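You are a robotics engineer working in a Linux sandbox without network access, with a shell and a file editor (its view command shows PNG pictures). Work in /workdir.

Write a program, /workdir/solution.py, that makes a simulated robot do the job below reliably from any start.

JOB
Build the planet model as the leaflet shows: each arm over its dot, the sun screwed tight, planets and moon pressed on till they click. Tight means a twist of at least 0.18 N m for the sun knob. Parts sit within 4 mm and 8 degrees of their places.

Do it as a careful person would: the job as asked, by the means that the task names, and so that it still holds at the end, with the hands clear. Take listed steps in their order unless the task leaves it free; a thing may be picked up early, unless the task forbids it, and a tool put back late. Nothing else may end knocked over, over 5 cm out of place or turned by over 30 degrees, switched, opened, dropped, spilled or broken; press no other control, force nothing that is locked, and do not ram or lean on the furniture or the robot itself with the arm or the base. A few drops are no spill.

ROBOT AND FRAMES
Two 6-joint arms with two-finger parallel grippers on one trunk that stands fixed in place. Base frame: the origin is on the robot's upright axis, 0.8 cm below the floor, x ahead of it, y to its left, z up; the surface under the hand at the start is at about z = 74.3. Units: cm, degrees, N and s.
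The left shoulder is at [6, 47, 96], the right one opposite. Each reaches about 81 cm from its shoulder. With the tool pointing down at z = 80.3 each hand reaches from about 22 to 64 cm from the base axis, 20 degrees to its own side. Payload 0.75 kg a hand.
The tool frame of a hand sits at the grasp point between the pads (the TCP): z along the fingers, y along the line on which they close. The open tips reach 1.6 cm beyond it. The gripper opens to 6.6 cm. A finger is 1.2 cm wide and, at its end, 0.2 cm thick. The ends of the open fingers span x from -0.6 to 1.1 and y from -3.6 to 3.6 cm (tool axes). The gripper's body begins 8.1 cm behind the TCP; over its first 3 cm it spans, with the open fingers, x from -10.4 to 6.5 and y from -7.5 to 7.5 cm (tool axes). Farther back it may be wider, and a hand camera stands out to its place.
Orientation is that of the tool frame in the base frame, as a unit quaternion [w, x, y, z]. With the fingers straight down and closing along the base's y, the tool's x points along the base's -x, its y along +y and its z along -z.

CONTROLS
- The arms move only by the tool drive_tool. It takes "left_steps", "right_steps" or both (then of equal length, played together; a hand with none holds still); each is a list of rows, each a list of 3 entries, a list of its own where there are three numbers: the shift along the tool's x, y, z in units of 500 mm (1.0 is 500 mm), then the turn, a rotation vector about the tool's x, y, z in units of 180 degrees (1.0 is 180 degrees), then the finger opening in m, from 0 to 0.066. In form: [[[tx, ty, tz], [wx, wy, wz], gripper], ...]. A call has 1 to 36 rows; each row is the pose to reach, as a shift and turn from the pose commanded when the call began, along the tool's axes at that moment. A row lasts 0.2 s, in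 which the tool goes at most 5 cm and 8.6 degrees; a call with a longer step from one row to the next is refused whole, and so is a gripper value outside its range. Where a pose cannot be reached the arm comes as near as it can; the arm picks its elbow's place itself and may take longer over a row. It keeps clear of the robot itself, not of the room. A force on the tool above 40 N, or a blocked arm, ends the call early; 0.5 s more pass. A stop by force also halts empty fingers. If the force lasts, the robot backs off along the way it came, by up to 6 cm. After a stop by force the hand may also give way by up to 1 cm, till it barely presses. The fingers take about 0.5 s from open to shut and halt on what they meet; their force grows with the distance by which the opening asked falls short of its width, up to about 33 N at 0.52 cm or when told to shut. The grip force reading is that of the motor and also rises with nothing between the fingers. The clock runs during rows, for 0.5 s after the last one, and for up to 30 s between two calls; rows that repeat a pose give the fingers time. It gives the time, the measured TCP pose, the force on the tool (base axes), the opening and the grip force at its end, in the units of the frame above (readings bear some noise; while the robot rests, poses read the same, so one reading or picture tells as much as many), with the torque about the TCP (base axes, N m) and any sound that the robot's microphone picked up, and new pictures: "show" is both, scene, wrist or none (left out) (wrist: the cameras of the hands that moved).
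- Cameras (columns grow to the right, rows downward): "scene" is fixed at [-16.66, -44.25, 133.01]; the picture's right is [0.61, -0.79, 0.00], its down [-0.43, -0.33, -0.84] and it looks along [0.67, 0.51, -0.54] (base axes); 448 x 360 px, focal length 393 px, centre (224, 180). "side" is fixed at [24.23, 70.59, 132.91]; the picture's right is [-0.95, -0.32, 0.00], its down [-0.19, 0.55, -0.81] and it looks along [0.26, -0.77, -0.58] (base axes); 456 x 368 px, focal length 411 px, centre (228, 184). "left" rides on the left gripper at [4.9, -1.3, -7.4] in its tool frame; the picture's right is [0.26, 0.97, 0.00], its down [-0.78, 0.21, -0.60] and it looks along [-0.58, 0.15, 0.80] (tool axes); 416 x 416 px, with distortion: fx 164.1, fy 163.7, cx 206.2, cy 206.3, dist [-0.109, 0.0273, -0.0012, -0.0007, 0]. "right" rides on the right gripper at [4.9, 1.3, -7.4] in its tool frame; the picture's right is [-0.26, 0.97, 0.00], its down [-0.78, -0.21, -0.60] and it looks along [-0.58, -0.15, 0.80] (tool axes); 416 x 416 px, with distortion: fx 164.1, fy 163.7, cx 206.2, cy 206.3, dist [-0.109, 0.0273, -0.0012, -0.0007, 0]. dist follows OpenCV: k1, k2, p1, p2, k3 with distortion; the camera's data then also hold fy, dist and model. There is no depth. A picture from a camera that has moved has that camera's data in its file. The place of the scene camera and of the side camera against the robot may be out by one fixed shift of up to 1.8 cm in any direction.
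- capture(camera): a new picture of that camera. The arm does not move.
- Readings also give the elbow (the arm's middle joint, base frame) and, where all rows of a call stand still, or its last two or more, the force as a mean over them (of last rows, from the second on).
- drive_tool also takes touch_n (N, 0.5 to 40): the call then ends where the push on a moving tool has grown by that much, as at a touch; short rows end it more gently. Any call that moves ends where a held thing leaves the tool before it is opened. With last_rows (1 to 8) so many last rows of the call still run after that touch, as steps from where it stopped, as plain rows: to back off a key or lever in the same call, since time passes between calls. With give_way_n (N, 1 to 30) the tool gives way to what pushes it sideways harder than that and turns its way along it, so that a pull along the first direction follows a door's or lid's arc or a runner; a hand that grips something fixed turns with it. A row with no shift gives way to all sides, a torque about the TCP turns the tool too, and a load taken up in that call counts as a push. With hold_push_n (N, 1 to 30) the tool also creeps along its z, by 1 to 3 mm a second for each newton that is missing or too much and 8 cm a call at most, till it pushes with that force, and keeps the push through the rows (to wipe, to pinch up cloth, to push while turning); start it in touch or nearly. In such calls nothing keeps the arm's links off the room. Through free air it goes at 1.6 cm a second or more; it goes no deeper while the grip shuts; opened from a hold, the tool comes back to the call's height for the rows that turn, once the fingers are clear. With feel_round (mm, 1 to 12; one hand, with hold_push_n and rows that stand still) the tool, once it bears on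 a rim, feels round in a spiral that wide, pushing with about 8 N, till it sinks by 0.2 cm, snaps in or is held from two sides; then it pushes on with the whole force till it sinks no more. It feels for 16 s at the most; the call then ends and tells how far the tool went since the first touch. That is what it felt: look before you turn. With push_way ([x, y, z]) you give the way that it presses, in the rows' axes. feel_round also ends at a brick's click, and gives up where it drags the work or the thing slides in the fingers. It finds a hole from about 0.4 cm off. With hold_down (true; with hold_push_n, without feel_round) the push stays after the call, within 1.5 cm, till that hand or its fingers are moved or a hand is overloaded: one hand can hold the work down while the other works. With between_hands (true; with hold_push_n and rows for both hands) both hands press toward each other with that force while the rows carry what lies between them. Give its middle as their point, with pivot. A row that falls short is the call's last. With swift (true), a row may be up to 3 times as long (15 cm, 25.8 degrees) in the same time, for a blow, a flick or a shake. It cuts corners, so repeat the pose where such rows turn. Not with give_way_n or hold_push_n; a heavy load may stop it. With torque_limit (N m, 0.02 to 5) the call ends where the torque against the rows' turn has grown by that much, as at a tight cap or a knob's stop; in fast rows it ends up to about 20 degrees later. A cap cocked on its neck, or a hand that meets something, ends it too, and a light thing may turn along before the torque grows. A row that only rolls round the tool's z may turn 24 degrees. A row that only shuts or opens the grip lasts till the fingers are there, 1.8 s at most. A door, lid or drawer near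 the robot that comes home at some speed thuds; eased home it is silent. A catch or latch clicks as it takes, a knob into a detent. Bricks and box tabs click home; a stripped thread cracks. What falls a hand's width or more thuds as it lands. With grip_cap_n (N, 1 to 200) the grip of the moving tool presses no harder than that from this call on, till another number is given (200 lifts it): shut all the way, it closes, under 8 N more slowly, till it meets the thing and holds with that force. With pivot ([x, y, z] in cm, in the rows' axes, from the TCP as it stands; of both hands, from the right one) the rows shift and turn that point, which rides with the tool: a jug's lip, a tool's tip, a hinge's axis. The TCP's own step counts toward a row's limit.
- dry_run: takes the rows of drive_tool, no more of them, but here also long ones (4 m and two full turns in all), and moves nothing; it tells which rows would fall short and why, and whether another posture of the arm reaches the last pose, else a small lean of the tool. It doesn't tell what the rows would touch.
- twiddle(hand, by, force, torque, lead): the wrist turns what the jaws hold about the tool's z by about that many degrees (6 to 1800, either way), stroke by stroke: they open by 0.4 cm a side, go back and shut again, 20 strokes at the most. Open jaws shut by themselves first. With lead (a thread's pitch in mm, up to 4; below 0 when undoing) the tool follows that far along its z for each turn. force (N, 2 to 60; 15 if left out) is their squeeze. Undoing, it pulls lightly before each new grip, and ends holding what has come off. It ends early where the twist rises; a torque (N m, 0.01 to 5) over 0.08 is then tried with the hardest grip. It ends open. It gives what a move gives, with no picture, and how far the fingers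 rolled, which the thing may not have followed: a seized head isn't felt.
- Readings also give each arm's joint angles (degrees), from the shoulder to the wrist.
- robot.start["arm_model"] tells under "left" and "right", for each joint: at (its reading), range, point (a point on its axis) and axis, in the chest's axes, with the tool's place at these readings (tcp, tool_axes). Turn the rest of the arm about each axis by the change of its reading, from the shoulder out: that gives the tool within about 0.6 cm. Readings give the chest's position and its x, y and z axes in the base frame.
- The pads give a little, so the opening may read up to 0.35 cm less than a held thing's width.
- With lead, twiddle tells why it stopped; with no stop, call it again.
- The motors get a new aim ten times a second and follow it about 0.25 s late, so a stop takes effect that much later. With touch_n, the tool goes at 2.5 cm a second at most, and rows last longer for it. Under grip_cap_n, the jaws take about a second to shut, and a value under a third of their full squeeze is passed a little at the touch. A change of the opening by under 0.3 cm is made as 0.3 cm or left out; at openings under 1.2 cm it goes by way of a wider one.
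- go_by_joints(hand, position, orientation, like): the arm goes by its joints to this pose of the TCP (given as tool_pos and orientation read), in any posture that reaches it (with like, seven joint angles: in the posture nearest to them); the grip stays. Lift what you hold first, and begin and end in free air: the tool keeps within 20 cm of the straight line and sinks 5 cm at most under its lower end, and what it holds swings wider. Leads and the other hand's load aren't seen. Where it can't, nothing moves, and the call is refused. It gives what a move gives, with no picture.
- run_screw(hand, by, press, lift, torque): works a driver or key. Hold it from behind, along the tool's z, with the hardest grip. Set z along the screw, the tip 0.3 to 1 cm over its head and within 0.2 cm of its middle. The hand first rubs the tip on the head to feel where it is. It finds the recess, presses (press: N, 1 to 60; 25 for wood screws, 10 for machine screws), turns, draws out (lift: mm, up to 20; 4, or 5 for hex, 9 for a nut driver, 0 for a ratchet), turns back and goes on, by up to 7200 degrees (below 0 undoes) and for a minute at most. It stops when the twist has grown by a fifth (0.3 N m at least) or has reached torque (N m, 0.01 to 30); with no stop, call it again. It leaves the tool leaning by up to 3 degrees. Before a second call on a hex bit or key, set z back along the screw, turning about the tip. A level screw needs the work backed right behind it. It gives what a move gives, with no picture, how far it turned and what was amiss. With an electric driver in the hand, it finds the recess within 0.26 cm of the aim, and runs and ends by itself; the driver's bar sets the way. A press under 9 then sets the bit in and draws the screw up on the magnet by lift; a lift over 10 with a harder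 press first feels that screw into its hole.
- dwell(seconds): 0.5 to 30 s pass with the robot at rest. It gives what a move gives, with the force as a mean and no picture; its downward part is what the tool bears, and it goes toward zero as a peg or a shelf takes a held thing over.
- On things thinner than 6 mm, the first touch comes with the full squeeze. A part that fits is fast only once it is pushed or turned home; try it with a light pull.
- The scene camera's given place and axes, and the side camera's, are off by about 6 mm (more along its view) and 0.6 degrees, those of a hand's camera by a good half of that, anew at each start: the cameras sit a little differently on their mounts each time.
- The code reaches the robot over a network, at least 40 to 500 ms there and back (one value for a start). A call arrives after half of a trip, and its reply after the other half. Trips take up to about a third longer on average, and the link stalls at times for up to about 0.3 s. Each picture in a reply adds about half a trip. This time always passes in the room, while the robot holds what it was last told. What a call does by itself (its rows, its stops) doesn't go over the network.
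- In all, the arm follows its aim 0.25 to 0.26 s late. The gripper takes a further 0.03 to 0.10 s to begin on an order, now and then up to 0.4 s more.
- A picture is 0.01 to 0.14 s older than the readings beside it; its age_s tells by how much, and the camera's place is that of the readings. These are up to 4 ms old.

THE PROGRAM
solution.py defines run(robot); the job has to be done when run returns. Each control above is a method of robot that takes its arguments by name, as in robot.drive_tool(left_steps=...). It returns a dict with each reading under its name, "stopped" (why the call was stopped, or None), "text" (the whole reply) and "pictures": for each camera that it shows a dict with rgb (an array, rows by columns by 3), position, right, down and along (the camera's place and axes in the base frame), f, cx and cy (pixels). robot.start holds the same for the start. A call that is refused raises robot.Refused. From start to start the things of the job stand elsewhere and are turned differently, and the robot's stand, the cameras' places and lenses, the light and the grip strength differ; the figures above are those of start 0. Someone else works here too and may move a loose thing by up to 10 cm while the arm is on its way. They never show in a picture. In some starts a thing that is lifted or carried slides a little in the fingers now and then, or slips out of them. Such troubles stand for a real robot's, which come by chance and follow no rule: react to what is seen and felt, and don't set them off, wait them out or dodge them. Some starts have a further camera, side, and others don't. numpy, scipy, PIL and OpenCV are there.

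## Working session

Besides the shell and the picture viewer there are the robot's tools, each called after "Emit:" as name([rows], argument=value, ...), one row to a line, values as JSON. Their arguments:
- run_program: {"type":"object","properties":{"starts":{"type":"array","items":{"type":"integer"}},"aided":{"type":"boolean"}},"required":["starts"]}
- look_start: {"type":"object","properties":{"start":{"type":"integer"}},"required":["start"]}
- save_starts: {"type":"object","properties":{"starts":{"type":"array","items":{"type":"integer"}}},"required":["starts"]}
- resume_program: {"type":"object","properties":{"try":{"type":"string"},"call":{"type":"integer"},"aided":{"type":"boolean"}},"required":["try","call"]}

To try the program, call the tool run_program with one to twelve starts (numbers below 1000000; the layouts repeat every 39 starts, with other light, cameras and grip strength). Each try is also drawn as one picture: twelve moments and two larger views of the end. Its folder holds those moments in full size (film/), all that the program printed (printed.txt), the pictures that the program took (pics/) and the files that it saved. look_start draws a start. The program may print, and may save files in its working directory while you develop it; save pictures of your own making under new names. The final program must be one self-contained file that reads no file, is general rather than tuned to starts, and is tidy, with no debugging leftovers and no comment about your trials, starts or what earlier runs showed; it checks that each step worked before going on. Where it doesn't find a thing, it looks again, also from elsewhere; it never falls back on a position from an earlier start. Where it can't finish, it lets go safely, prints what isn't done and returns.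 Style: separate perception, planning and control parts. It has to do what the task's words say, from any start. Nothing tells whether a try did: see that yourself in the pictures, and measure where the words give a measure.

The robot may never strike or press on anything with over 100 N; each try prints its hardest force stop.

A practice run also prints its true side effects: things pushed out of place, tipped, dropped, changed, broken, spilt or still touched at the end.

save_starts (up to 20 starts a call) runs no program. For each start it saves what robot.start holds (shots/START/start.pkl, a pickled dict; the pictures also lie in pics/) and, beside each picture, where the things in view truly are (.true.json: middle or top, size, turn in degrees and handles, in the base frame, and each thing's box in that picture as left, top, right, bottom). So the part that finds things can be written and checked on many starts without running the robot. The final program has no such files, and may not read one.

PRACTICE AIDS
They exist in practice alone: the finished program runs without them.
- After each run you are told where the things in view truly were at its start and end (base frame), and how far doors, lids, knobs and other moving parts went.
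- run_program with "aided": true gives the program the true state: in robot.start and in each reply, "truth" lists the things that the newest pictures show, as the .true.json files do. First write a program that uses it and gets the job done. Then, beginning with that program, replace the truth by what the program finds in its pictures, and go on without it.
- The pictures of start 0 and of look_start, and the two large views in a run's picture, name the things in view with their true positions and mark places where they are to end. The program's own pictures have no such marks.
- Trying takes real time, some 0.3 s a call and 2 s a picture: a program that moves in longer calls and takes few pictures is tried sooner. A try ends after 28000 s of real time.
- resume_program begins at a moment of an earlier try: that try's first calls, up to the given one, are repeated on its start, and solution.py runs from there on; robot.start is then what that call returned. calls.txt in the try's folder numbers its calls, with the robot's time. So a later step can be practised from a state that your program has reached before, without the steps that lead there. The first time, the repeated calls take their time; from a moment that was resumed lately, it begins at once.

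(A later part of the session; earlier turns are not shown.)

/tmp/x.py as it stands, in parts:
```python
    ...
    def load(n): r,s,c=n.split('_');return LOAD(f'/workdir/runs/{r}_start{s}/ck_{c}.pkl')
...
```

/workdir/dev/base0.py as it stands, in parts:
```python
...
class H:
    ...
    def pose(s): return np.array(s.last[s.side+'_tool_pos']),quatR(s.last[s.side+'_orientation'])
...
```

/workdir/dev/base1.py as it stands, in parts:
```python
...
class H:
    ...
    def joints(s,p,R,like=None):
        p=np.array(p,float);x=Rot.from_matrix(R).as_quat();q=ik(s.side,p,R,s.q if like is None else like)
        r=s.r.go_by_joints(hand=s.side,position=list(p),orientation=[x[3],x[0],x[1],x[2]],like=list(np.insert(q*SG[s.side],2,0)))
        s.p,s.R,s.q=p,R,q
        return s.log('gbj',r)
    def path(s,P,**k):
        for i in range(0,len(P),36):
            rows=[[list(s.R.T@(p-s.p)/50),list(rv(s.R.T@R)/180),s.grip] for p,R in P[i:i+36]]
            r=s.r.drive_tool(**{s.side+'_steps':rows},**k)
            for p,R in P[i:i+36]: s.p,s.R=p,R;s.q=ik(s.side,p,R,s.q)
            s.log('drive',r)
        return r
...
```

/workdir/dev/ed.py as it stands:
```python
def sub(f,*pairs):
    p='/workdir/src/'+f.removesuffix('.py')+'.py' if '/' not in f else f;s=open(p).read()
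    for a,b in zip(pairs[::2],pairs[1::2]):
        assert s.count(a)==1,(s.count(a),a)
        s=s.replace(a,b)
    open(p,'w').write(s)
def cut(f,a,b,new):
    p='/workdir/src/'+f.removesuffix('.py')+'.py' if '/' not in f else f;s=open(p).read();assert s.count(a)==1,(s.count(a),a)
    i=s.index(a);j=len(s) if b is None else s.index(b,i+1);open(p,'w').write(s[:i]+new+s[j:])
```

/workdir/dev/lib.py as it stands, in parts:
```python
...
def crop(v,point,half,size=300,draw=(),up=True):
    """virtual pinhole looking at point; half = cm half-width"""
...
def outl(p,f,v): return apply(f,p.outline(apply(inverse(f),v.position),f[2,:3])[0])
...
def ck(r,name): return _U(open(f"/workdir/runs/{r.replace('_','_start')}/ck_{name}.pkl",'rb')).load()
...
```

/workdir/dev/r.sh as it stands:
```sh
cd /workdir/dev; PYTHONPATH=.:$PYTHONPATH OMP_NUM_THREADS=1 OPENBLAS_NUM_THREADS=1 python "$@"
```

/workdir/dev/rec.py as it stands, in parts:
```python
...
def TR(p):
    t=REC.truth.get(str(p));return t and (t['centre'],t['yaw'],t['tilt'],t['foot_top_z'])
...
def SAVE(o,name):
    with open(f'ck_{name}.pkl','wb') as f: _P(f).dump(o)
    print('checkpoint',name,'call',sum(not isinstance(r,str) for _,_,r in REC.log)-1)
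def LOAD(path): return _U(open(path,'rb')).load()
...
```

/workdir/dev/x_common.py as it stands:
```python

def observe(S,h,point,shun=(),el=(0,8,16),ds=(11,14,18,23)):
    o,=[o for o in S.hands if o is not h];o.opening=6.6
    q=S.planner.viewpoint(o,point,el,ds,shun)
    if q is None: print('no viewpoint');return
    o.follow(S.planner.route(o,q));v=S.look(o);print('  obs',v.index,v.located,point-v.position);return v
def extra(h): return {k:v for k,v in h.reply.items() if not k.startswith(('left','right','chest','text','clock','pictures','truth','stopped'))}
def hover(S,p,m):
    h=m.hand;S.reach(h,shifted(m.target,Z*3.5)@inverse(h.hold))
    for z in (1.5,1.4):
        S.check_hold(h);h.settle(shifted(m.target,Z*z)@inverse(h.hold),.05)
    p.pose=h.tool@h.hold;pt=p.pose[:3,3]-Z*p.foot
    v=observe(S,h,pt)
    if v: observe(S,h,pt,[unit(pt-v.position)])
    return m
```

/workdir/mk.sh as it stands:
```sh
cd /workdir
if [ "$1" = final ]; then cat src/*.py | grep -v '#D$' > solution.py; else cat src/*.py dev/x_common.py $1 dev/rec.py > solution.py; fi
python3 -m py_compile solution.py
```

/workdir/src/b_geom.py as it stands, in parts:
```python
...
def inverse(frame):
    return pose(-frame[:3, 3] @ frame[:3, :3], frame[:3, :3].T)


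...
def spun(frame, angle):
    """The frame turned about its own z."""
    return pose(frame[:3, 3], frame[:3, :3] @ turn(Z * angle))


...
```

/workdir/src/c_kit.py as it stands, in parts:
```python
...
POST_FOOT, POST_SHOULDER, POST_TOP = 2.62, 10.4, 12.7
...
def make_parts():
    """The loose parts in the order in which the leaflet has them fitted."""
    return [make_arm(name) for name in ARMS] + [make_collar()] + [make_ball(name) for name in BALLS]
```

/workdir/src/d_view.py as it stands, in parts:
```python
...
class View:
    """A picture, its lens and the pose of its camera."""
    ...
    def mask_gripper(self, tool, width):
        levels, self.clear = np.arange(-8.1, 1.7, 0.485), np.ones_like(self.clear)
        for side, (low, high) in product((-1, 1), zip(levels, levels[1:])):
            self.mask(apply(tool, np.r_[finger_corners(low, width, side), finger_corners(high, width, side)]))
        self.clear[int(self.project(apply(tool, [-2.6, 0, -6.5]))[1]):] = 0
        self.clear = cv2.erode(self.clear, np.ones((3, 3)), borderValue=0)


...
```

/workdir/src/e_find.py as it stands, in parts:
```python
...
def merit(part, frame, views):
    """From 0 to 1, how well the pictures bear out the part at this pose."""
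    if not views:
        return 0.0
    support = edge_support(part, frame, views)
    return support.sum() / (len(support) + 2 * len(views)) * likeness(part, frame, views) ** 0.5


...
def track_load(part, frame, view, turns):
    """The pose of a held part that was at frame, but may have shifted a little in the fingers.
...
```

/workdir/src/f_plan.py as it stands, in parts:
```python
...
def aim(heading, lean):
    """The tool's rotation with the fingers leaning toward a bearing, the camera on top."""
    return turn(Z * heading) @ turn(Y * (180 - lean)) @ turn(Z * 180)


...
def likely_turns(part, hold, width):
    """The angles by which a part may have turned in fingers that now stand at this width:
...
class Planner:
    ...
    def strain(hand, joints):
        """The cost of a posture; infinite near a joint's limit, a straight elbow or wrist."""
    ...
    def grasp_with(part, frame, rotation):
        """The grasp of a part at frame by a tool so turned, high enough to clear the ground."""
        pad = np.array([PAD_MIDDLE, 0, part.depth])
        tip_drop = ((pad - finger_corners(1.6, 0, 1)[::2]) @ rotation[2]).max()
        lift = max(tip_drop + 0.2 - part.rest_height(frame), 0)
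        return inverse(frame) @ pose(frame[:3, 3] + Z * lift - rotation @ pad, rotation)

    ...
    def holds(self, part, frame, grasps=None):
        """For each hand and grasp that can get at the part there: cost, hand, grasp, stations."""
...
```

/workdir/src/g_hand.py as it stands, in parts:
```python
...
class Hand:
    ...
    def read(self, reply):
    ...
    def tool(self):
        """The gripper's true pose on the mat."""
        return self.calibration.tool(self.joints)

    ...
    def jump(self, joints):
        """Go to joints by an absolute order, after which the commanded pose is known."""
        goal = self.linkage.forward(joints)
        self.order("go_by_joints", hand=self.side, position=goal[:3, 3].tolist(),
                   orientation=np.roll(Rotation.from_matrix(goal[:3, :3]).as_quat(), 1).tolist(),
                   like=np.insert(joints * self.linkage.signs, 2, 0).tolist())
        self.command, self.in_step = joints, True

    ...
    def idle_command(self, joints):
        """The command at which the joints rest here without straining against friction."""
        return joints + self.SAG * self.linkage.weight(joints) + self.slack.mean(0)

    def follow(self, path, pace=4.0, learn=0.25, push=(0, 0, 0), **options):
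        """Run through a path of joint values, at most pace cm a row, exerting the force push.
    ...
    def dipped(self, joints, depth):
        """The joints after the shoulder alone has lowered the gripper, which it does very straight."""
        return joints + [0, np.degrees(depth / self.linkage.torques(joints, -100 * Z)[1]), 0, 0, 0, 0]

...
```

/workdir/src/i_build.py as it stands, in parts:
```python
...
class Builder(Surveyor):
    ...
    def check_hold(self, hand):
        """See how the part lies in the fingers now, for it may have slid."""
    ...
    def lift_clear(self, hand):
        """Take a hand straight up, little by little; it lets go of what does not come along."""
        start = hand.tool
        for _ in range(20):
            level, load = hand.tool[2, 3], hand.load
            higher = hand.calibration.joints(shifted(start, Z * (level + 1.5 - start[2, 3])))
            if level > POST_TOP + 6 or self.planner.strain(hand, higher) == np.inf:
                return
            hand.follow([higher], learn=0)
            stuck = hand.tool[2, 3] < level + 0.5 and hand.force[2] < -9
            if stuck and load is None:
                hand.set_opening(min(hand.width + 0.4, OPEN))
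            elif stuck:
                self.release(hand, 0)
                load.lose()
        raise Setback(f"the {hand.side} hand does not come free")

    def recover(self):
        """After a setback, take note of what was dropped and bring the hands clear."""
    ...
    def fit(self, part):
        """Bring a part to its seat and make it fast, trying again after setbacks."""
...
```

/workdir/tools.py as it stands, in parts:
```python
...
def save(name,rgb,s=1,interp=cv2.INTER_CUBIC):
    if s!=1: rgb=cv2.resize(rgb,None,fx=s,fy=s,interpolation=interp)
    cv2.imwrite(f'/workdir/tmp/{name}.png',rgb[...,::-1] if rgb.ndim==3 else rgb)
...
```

```bash
cd /workdir; cat > /tmp/a.py <<'E'
from lib import *
import json
S=ck('059_322','venusarm');h=S.hands[1];p=[p for p in make_parts() if str(p)=='venus arm'][0]
g=S.planner.grasp_with(p,pose(),aim(0,35));tool=g;holds=[inverse(g)]*2;ims=[]
for i in (337,337,337,340,347,351,357,361,365,369,373,377,381):
    d=json.load(open(f'/workdir/runs/058_start322/pics/{i}_right.json'));d['rgb']=cv2.imread(f'/workdir/runs/058_start322/pics/{i}_right.png')[...,::-1]
    w=2.9 if i<377 else 2.52
    v=View(d);v.pose=tool@h.mount;v.mask_gripper(tool,w)
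    F=[track_load(p,tool@holds[0],v,[0]),track_load(p,tool@holds[1],v,likely_turns(p,holds[1],w))];holds=[inverse(tool)@f for f in F]
    print(i,*['roll %.1f yaw %.1f pitch %.1f merit %.2f |'%(np.degrees(np.arcsin(H[1,2])),np.degrees(np.arcsin(H[1,0])),np.degrees(np.arcsin(H[0,2])),merit(p,tool@H,[v])) for H in holds])
    if i in(347,369,373,377): c=np.array([3,0,1.]);ims.append(crop(v,c,5,450,[outl(p,f,v) for f in F]))
save('a',np.hstack(ims))
E
sh dev/r.sh /tmp/a.py
```

```text
337 roll -0.5 yaw -0.2 pitch 36.2 merit 0.87 | roll -0.5 yaw -0.2 pitch 36.2 merit 0.87 |
337 roll -0.6 yaw -0.2 pitch 36.2 merit 0.87 | roll -0.6 yaw -0.2 pitch 36.2 merit 0.87 |
337 roll -0.6 yaw -0.1 pitch 36.1 merit 0.87 | roll -0.6 yaw -0.1 pitch 36.1 merit 0.87 |
340 roll -1.7 yaw 3.3 pitch 36.8 merit 0.62 | roll -0.2 yaw 6.1 pitch 37.6 merit 0.84 |
347 roll -4.0 yaw 5.1 pitch 37.5 merit 0.72 | roll -0.1 yaw 6.1 pitch 37.9 merit 0.85 |
351 roll -2.0 yaw 6.0 pitch 37.9 merit 0.82 | roll -0.1 yaw 6.1 pitch 37.9 merit 0.86 |
357 roll -0.2 yaw 6.5 pitch 38.8 merit 0.81 | roll 0.2 yaw 6.4 pitch 38.7 merit 0.82 |
361 roll -0.5 yaw 6.8 pitch 38.3 merit 0.82 | roll -0.3 yaw 6.7 pitch 38.2 merit 0.82 |
365 roll -1.1 yaw 7.9 pitch 37.1 merit 0.82 | roll -1.1 yaw 7.9 pitch 37.0 merit 0.81 |
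369 roll -1.7 yaw 9.0 pitch 35.9 merit 0.80 | roll -1.7 yaw 9.0 pitch 35.9 merit 0.80 |
373 roll -4.4 yaw 10.8 pitch 36.8 merit 0.63 | roll -0.6 yaw 12.7 pitch 37.8 merit 0.77 |
377 roll -4.8 yaw 9.8 pitch 35.7 merit 0.26 | roll -2.4 yaw 30.7 pitch 38.0 merit 0.64 |
381 roll -4.3 yaw 9.8 pitch 35.4 merit 0.40 | roll -1.7 yaw 31.6 pitch 36.8 merit 0.81 |
```

View /workdir/tmp/a.png

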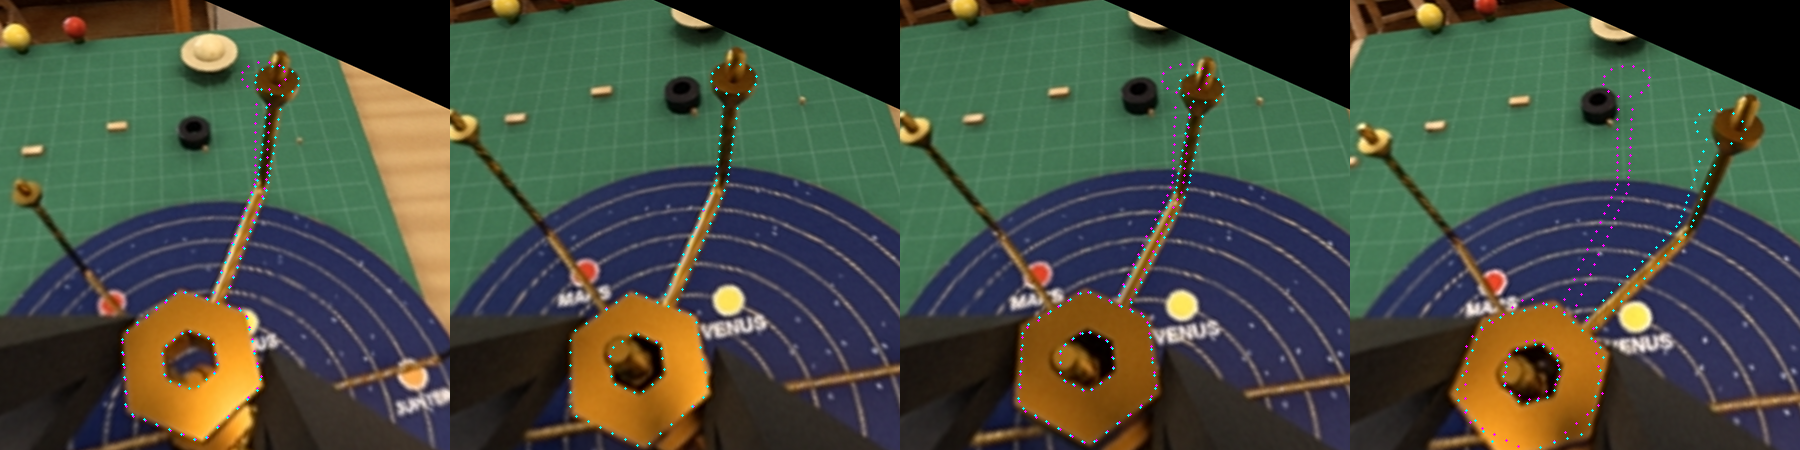

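```bash
cd /workdir; python - <<'E'
import sys;sys.path.insert(0,'/workdir/dev')
from ed import sub,cut
sub('i_build.py','''            if level > POST_TOP + 6 or self.planner.strain(hand, higher) == np.inf:
                return
            hand.follow([higher], learn=0)
''','''            strained, stretched = self.planner.strain(hand, higher) == np.inf, hand.joints[2] < 45
            if level > POST_TOP + 6 or (strained and not stretched):
                return
            hand.follow([hand.dipped(hand.joints, -1.5) if strained else higher], learn=0)
''')
E
cat > dev/x_v.py <<'E'


def run(robot):
    S=LOAD('/workdir/runs/059_start322/ck_venusarm.pkl')
    r=S.robot.dwell(seconds=0.5)
    for h in S.hands: h.read(dict(h.reply,**r));h.opening=h.width
    h=S.hands[1];p=S.scene.parts[4];h.opening=0
    for k in S.hands: k.jump(k.idle_command(k.joints))
    h.load,h.hold=p,spun(inverse(S.planner.grasp_with(p,pose(),aim(0,37))),-12.7)
    print('yaw',np.degrees(np.arcsin(h.hold[1,0])),h.joints,h.width)
    try: S.check_hold(h)
    except Setback as e: print('Setback',e)
    S.recover();print('lifted',h.joints,h.tool[:3,3],TR(p),TR(S.scene.dial))
    for p in S.scene.parts[4:6]: S.fit(p);print(p,p.fast)
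E
cat dev/rec.py | tail -32; sh mk.sh dev/x_v.py
```

```text
            if r.get('truth') and name=='capture':
                T=r['truth'];T=T.get('things',T) if isinstance(T,dict) else T
                for t in T: s.truth[t['name']]=t
            s.log.append((name, k, {a:b for a,b in r.items() if a not in('pictures','truth')})); return r
        return f
_look=Surveyor.look
def _look2(s,hand):
    v=_look(s,hand);v.index=len(_VIEWS)
    _VIEWS.append(0);_f=open('views.pkl','ab');_pk.dump(dict({k:x for k,x in v.__dict__.items() if k!='tones'},rgb=v.rgb.astype(np.uint8),side=hand.side,mount=hand.mount,width=hand.width,hold=hand.hold,load=str(hand.load),call=len(REC.log)-1,
        poses={str(t):t.pose for t in s.scene.parts+[s.scene.dial,s.scene.leaflet]},truth=dict(REC.truth),by=_sys._getframe(1).f_code.co_name,base=hand.calibration.base()),_f);_f.close()
    return v
Surveyor.look=_look2
def TR(p):
    t=REC.truth.get(str(p));return t and (t['centre'],t['yaw'],t['tilt'],t['foot_top_z'])
class _P(_pk.Pickler):
    def persistent_id(s,o):
        if o is REC: return 'REC'
        if isinstance(o,type) and globals().get(o.__name__) is o and o.__module__==__name__: return o.__name__
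class _U(_pk.Unpickler):
    def persistent_load(s,k): return globals()[k]
def SAVE(o,name):
    with open(f'ck_{name}.pkl','wb') as f: _P(f).dump(o)
    print('checkpoint',name,'call',sum(not isinstance(r,str) for _,_,r in REC.log)-1)
def LOAD(path): return _U(open(path,'rb')).load()
_run = run
def run(robot):
    global REC
    REC = _Rec(robot); t = _time.time()
    try: _run(REC)
    except Exception: _tb.print_exc(file=_sys.stdout); print('CRASH')
    finally:
        _pk.dump(REC.log, open('log.pkl', 'wb')); print('real', round(_time.time() - t), 'cpu', round(_time.process_time()), 'views', len(_VIEWS)); print(' ' * 2600)
```

Emit:
resume_program(try="058_start322", call=339, aided=true)

```text
start 322: the program ran to its end; ended at 611 s after 92 calls; force stops 0; side effects: none; picture: runs/062_start322/film.png
truly, at the start (base frame, cm): star dial middle [51.4, 5.3, 80.6], turned 2.0 degrees; saturn arm middle [36.3, 28.8, 79.2], turned -96.0 degrees; jupiter arm middle [31.0, -18.6, 78.6], turned -96.0 degrees; mars arm middle [42.4, 29.2, 78.0], turned -96.0 degrees; earth arm middle [39.3, -25.8, 77.0], turned 170.0 degrees; venus arm middle [48.3, 28.7, 76.6], turned -96.0 degrees; mercury arm middle [51.2, -14.2, 76.0], turned 145.0 degrees; spacer collar middle [53.6, 24.5, 74.9], turned -120.0 degrees; saturn ball middle [56.1, 31.7, 75.7], turned -20.0 degrees; jupiter ball middle [55.2, -22.3, 76.0], turned 176.0 degrees; mars ball middle [45.6, 38.1, 75.3], turned -176.0 degrees; earth ball middle [35.6, -15.3, 75.5], turned 55.0 degrees; moon ball middle [59.6, -30.0, 75.1], turned -112.0 degrees; venus ball middle [40.7, 37.8, 75.4], turned -110.0 degrees; mercury ball middle [44.9, -13.3, 75.2], turned 32.0 degrees;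 sun knob middle [29.9, 1.3, 76.4], turned 89.0 degrees
truly, at the end (base frame, cm): star dial middle [51.4, 5.2, 80.6], turned 1.0 degrees; saturn arm middle [46.0, 5.1, 81.9], turned -179.0 degrees; jupiter arm middle [55.9, 5.3, 82.5], turned 1.0 degrees; mars arm middle [49.4, 8.4, 83.2], turned 122.0 degrees; earth arm middle [53.7, 1.4, 83.8], turned -59.0 degrees; venus arm middle [52.4, 7.1, 84.4], turned 61.0 degrees; mercury arm middle [50.7, 3.9, 85.1], turned -117.0 degrees; spacer collar middle [53.6, 24.5, 74.9], turned -120.0 degrees; saturn ball middle [56.1, 31.7, 75.7], turned -20.0 degrees; jupiter ball middle [55.2, -22.3, 76.0], turned 176.0 degrees; mars ball middle [45.6, 38.1, 75.3], turned -176.0 degrees; earth ball middle [35.6, -15.3, 75.5], turned 55.0 degrees; moon ball middle [59.6, -30.0, 75.1], turned -112.0 degrees; venus ball middle [40.7, 37.9, 75.4], turned -110.0 degrees; mercury ball middle [44.9, -13.3, 75.2], turned 32.0 degrees; sun knob middle [29.9, 1.3, 76.4], turned 89.0 degrees
```

```bash
cd /workdir; cp bak/final_a.py solution.py; grep -v '^  fit\|let up\|^  at\|opened' runs/062*/printed.txt | cut -c1-190 | head -80
```

```text
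yaw 12.700000000000003 [ 42.36  65.94  24.65  25.48  64.75 148.  ] 2.52
  hold 0 True [ -0.1   -0.19   0.04  -2.23  -1.07 -19.54] 2.52 ([53.3, 6.6, 87.1], 41.0, 11, [84.1, 90.2])
Setback the venus arm has turned in the fingers
lifted [ 42.38  59.86  24.42  23.8   65.85 148.6 ] [ 3.05  5.28 19.18] ([53.3, 6.6, 87.1], 41.0, 11, [84.1, 90.2]) ([51.2, 5.1, 80.6], 1.0, 0, [74.3, 86.9])
venus arm right lean 36 yb -58 cost 1.7 0 False 502.4
  hold 1 True [ 0.01 -0.03  0.05 -0.36 -0.33  0.14] 2.52 ([45.5, -1.0, 83.2], 23.0, 4, [80.5, 85.8])
  hold 2 True [-0.01 -0.02  0.05 -0.36 -0.09 -0.11] 2.52 ([45.6, -1.0, 78.9], 23.0, 4, [76.2, 81.5])
  put ([45.7, -1.0, 78.2], 23.0, 0, [75.9, 80.6])
venus arm right lean 40 yb -90 cost 5.1 0 True 512.7
  closed 2.92 [-0.07  0.02 -0.02  0.1   0.17 -0.08]
  hold 7 True [-0.01  0.01  0.01  0.01  0.45  0.19] 2.92 ([45.7, -1.0, 84.2], 23.0, 0, [81.8, 86.6])
  hold 8 True [ 0.   -0.01  0.   -0.06 -0.42 -0.04] 2.92 ([52.4, 6.9, 90.9], 60.0, 1, [88.5, 93.3])
  hold 9 True [-0.01  0.01  0.   -0.12 -0.03 -0.15] 2.92 ([52.4, 7.0, 89.6], 60.0, 1, [87.1, 92.0])
  down 3.8 0 [-0.15 -0.13 -0.33 -0.36  0.41  0.04] [2.4 2.7 2.2]
  hold 10 True [-0.01  0.   -0.   -0.02 -0.01 -0.05] 2.92 ([52.2, 6.9, 87.8], 61.0, 1, [85.4, 90.2])
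  down 2.4 0 [-0.02 -0.07 -0.04 -0.05  0.08  0.13] [2.4 2.5 3.5]
  down 1.0 0 [-0.01 -0.02 -0.02 -0.06  0.09 -0.03] [-3.9 -6.   2.9]
  down 0.0 0 [-0.02 -0.06  0.11  0.09  0.16 -0.35] [1.9 2.2 2.9]
  home [-0.02 -0.07  0.    0.04  0.01  0.41] [-1.7 -1.2 10.4]
  end ([52.3, 7.0, 84.4], 61.0, 0, [82.1, 86.8]) ([51.3, 5.1, 80.6], 1.0, 0, [74.3, 86.9]) [2.37 5.75]
venus arm True
mercury arm right lean 35 yb 90 cost 6.2 0 True 560.7
  closed 2.92 [-0.03  0.11 -0.01  0.33  0.09 -0.39]
  hold 15 True [ 0.    0.03 -0.01 -0.13  0.13  0.05] 2.92 ([51.3, -14.0, 82.0], 145.0, 0, [80.3, 83.7])
  hold 16 True [-0.01  0.02 -0.06 -0.12  0.52  5.26] 2.88 ([50.6, 3.6, 90.3], -113.0, 0, [88.6, 92.0])
  hold 17 True [ 0.   -0.   -0.02 -0.05  0.04 -0.03] 2.88 ([50.6, 3.9, 89.0], -118.0, 1, [87.2, 90.8])
  down 2.5 0 [ 0.03 -0.08  0.02 -0.27  0.02 -0.16] [1.5 2.3 3. ]
  hold 18 True [-0.01  0.01 -0.01  0.1   0.23  0.06] 2.88 ([50.6, 3.8, 87.6], -119.0, 1, [85.8, 89.3])
  down 1.1 0 [-0.01  0.02  0.06  0.14  0.16 -0.1 ] [1.2 2.2 3.7]
  down 0.0 0 [ 0.16  0.17  1.02  0.77 -0.15 -0.24] [-0.4  0.1 10.2]
  hold 19 True [-0.01  0.   -0.02 -0.86  0.55  1.33] 2.88 ([50.8, 4.0, 86.2], -117.0, 3, [84.3, 88.1])
  down 0.1 1 [-0.07 -0.    0.1   0.34 -0.25 -0.11] [3.8 5.  3.9]
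  down 0.0 1 [-0.08 -0.03  0.1   0.15 -0.13  0.18] [-5.7 -4.4  1.1]
  home [-0.05 -0.05 -0.08  0.03  0.18 -0.5 ] [-5.1 -7.4 12.1]
  end ([50.7, 3.9, 85.1], -117.0, 0, [83.4, 86.8]) ([51.4, 5.2, 80.6], 1.0, 0, [74.3, 86.9]) [2.46 5.86]
mercury arm True
real 182 cpu 4 views 21
                                                                                                                                                                                              
```

```bash
cd /workdir; sh mk.sh final; cp solution.py bak/final_b.py; diff bak/final_a.py solution.py; awk 'length>120' solution.py | wc -l; grep -c "D(\|SAVE\|TR(" solution.py; grep -n "\bD(\|SAVE(\|TR(" solution.py
```

```text
864,865c864,866
< def track_load(part, frame, view):
<     """The pose of a held part that was at frame, but may have shifted a little in the fingers."""
---
> def track_load(part, frame, view, turns):
>     """The pose of a held part that was at frame, but may have shifted a little in the fingers.
>     It has turned by the first of the angles turns, unless another one fits clearly better."""
867c868,870
<     return fit_edges(part, frame, [view], spread, (2.5, 2, 2, 1.5, 1.2, 1.2))
---
>     fits = [fit_edges(part, spun(frame, angle), [view], spread, (2.5, 2, 2, 1.5, 1.2, 1.2)) for angle in turns]
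>     first, *others = (merit(part, fit, [view]) for fit in fits)
>     return fits[np.argmax([max(first + 0.02, 0.62), *others])]
1109a1113,1121
> def likely_turns(part, hold, width):
>     """The angles by which a part may have turned in fingers that now stand at this width:
>     a hub that is held by its corners swivels a little, or rolls over onto its flats."""
>     askew = wrap(bearing(hold[1]), 60)
>     if part.kind != "arm" or by_cup(hold) or abs(askew) < 15:
>         return [0]
>     return [0, -3, 3, -6, 6] if width > 2 * HUB_FLAT + 0.1 else [askew, askew - 60 * np.sign(askew)]
> 
> 
1410a1423,1425
>         for hand in self.hands:
>             if hand.load is part:
>                 return self.way_down(hand), False
1918,1919c1933,1936
<         part.pose = track_load(part, tool @ hand.hold, view)
<         hand.hold = inverse(tool) @ part.pose
---
>         part.pose = track_load(part, tool @ hand.hold, view, likely_turns(part, hand.hold, hand.width))
>         slip, hand.hold = difference(part.pose, tool @ hand.hold), inverse(tool) @ part.pose
>         if length(slip[3:]) > 15:
>             raise Setback(f"the {part} has turned in the fingers")
2110c2127,2128
<             if level > POST_TOP + 6 or self.planner.strain(hand, higher) == np.inf:
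---
>             strained, stretched = self.planner.strain(hand, higher) == np.inf, hand.joints[2] < 45
>             if level > POST_TOP + 6 or (strained and not stretched):
2112c2130
<             hand.follow([higher], learn=0)
---
>             hand.follow([hand.dipped(hand.joints, -1.5) if strained else higher], learn=0)
0
0
```

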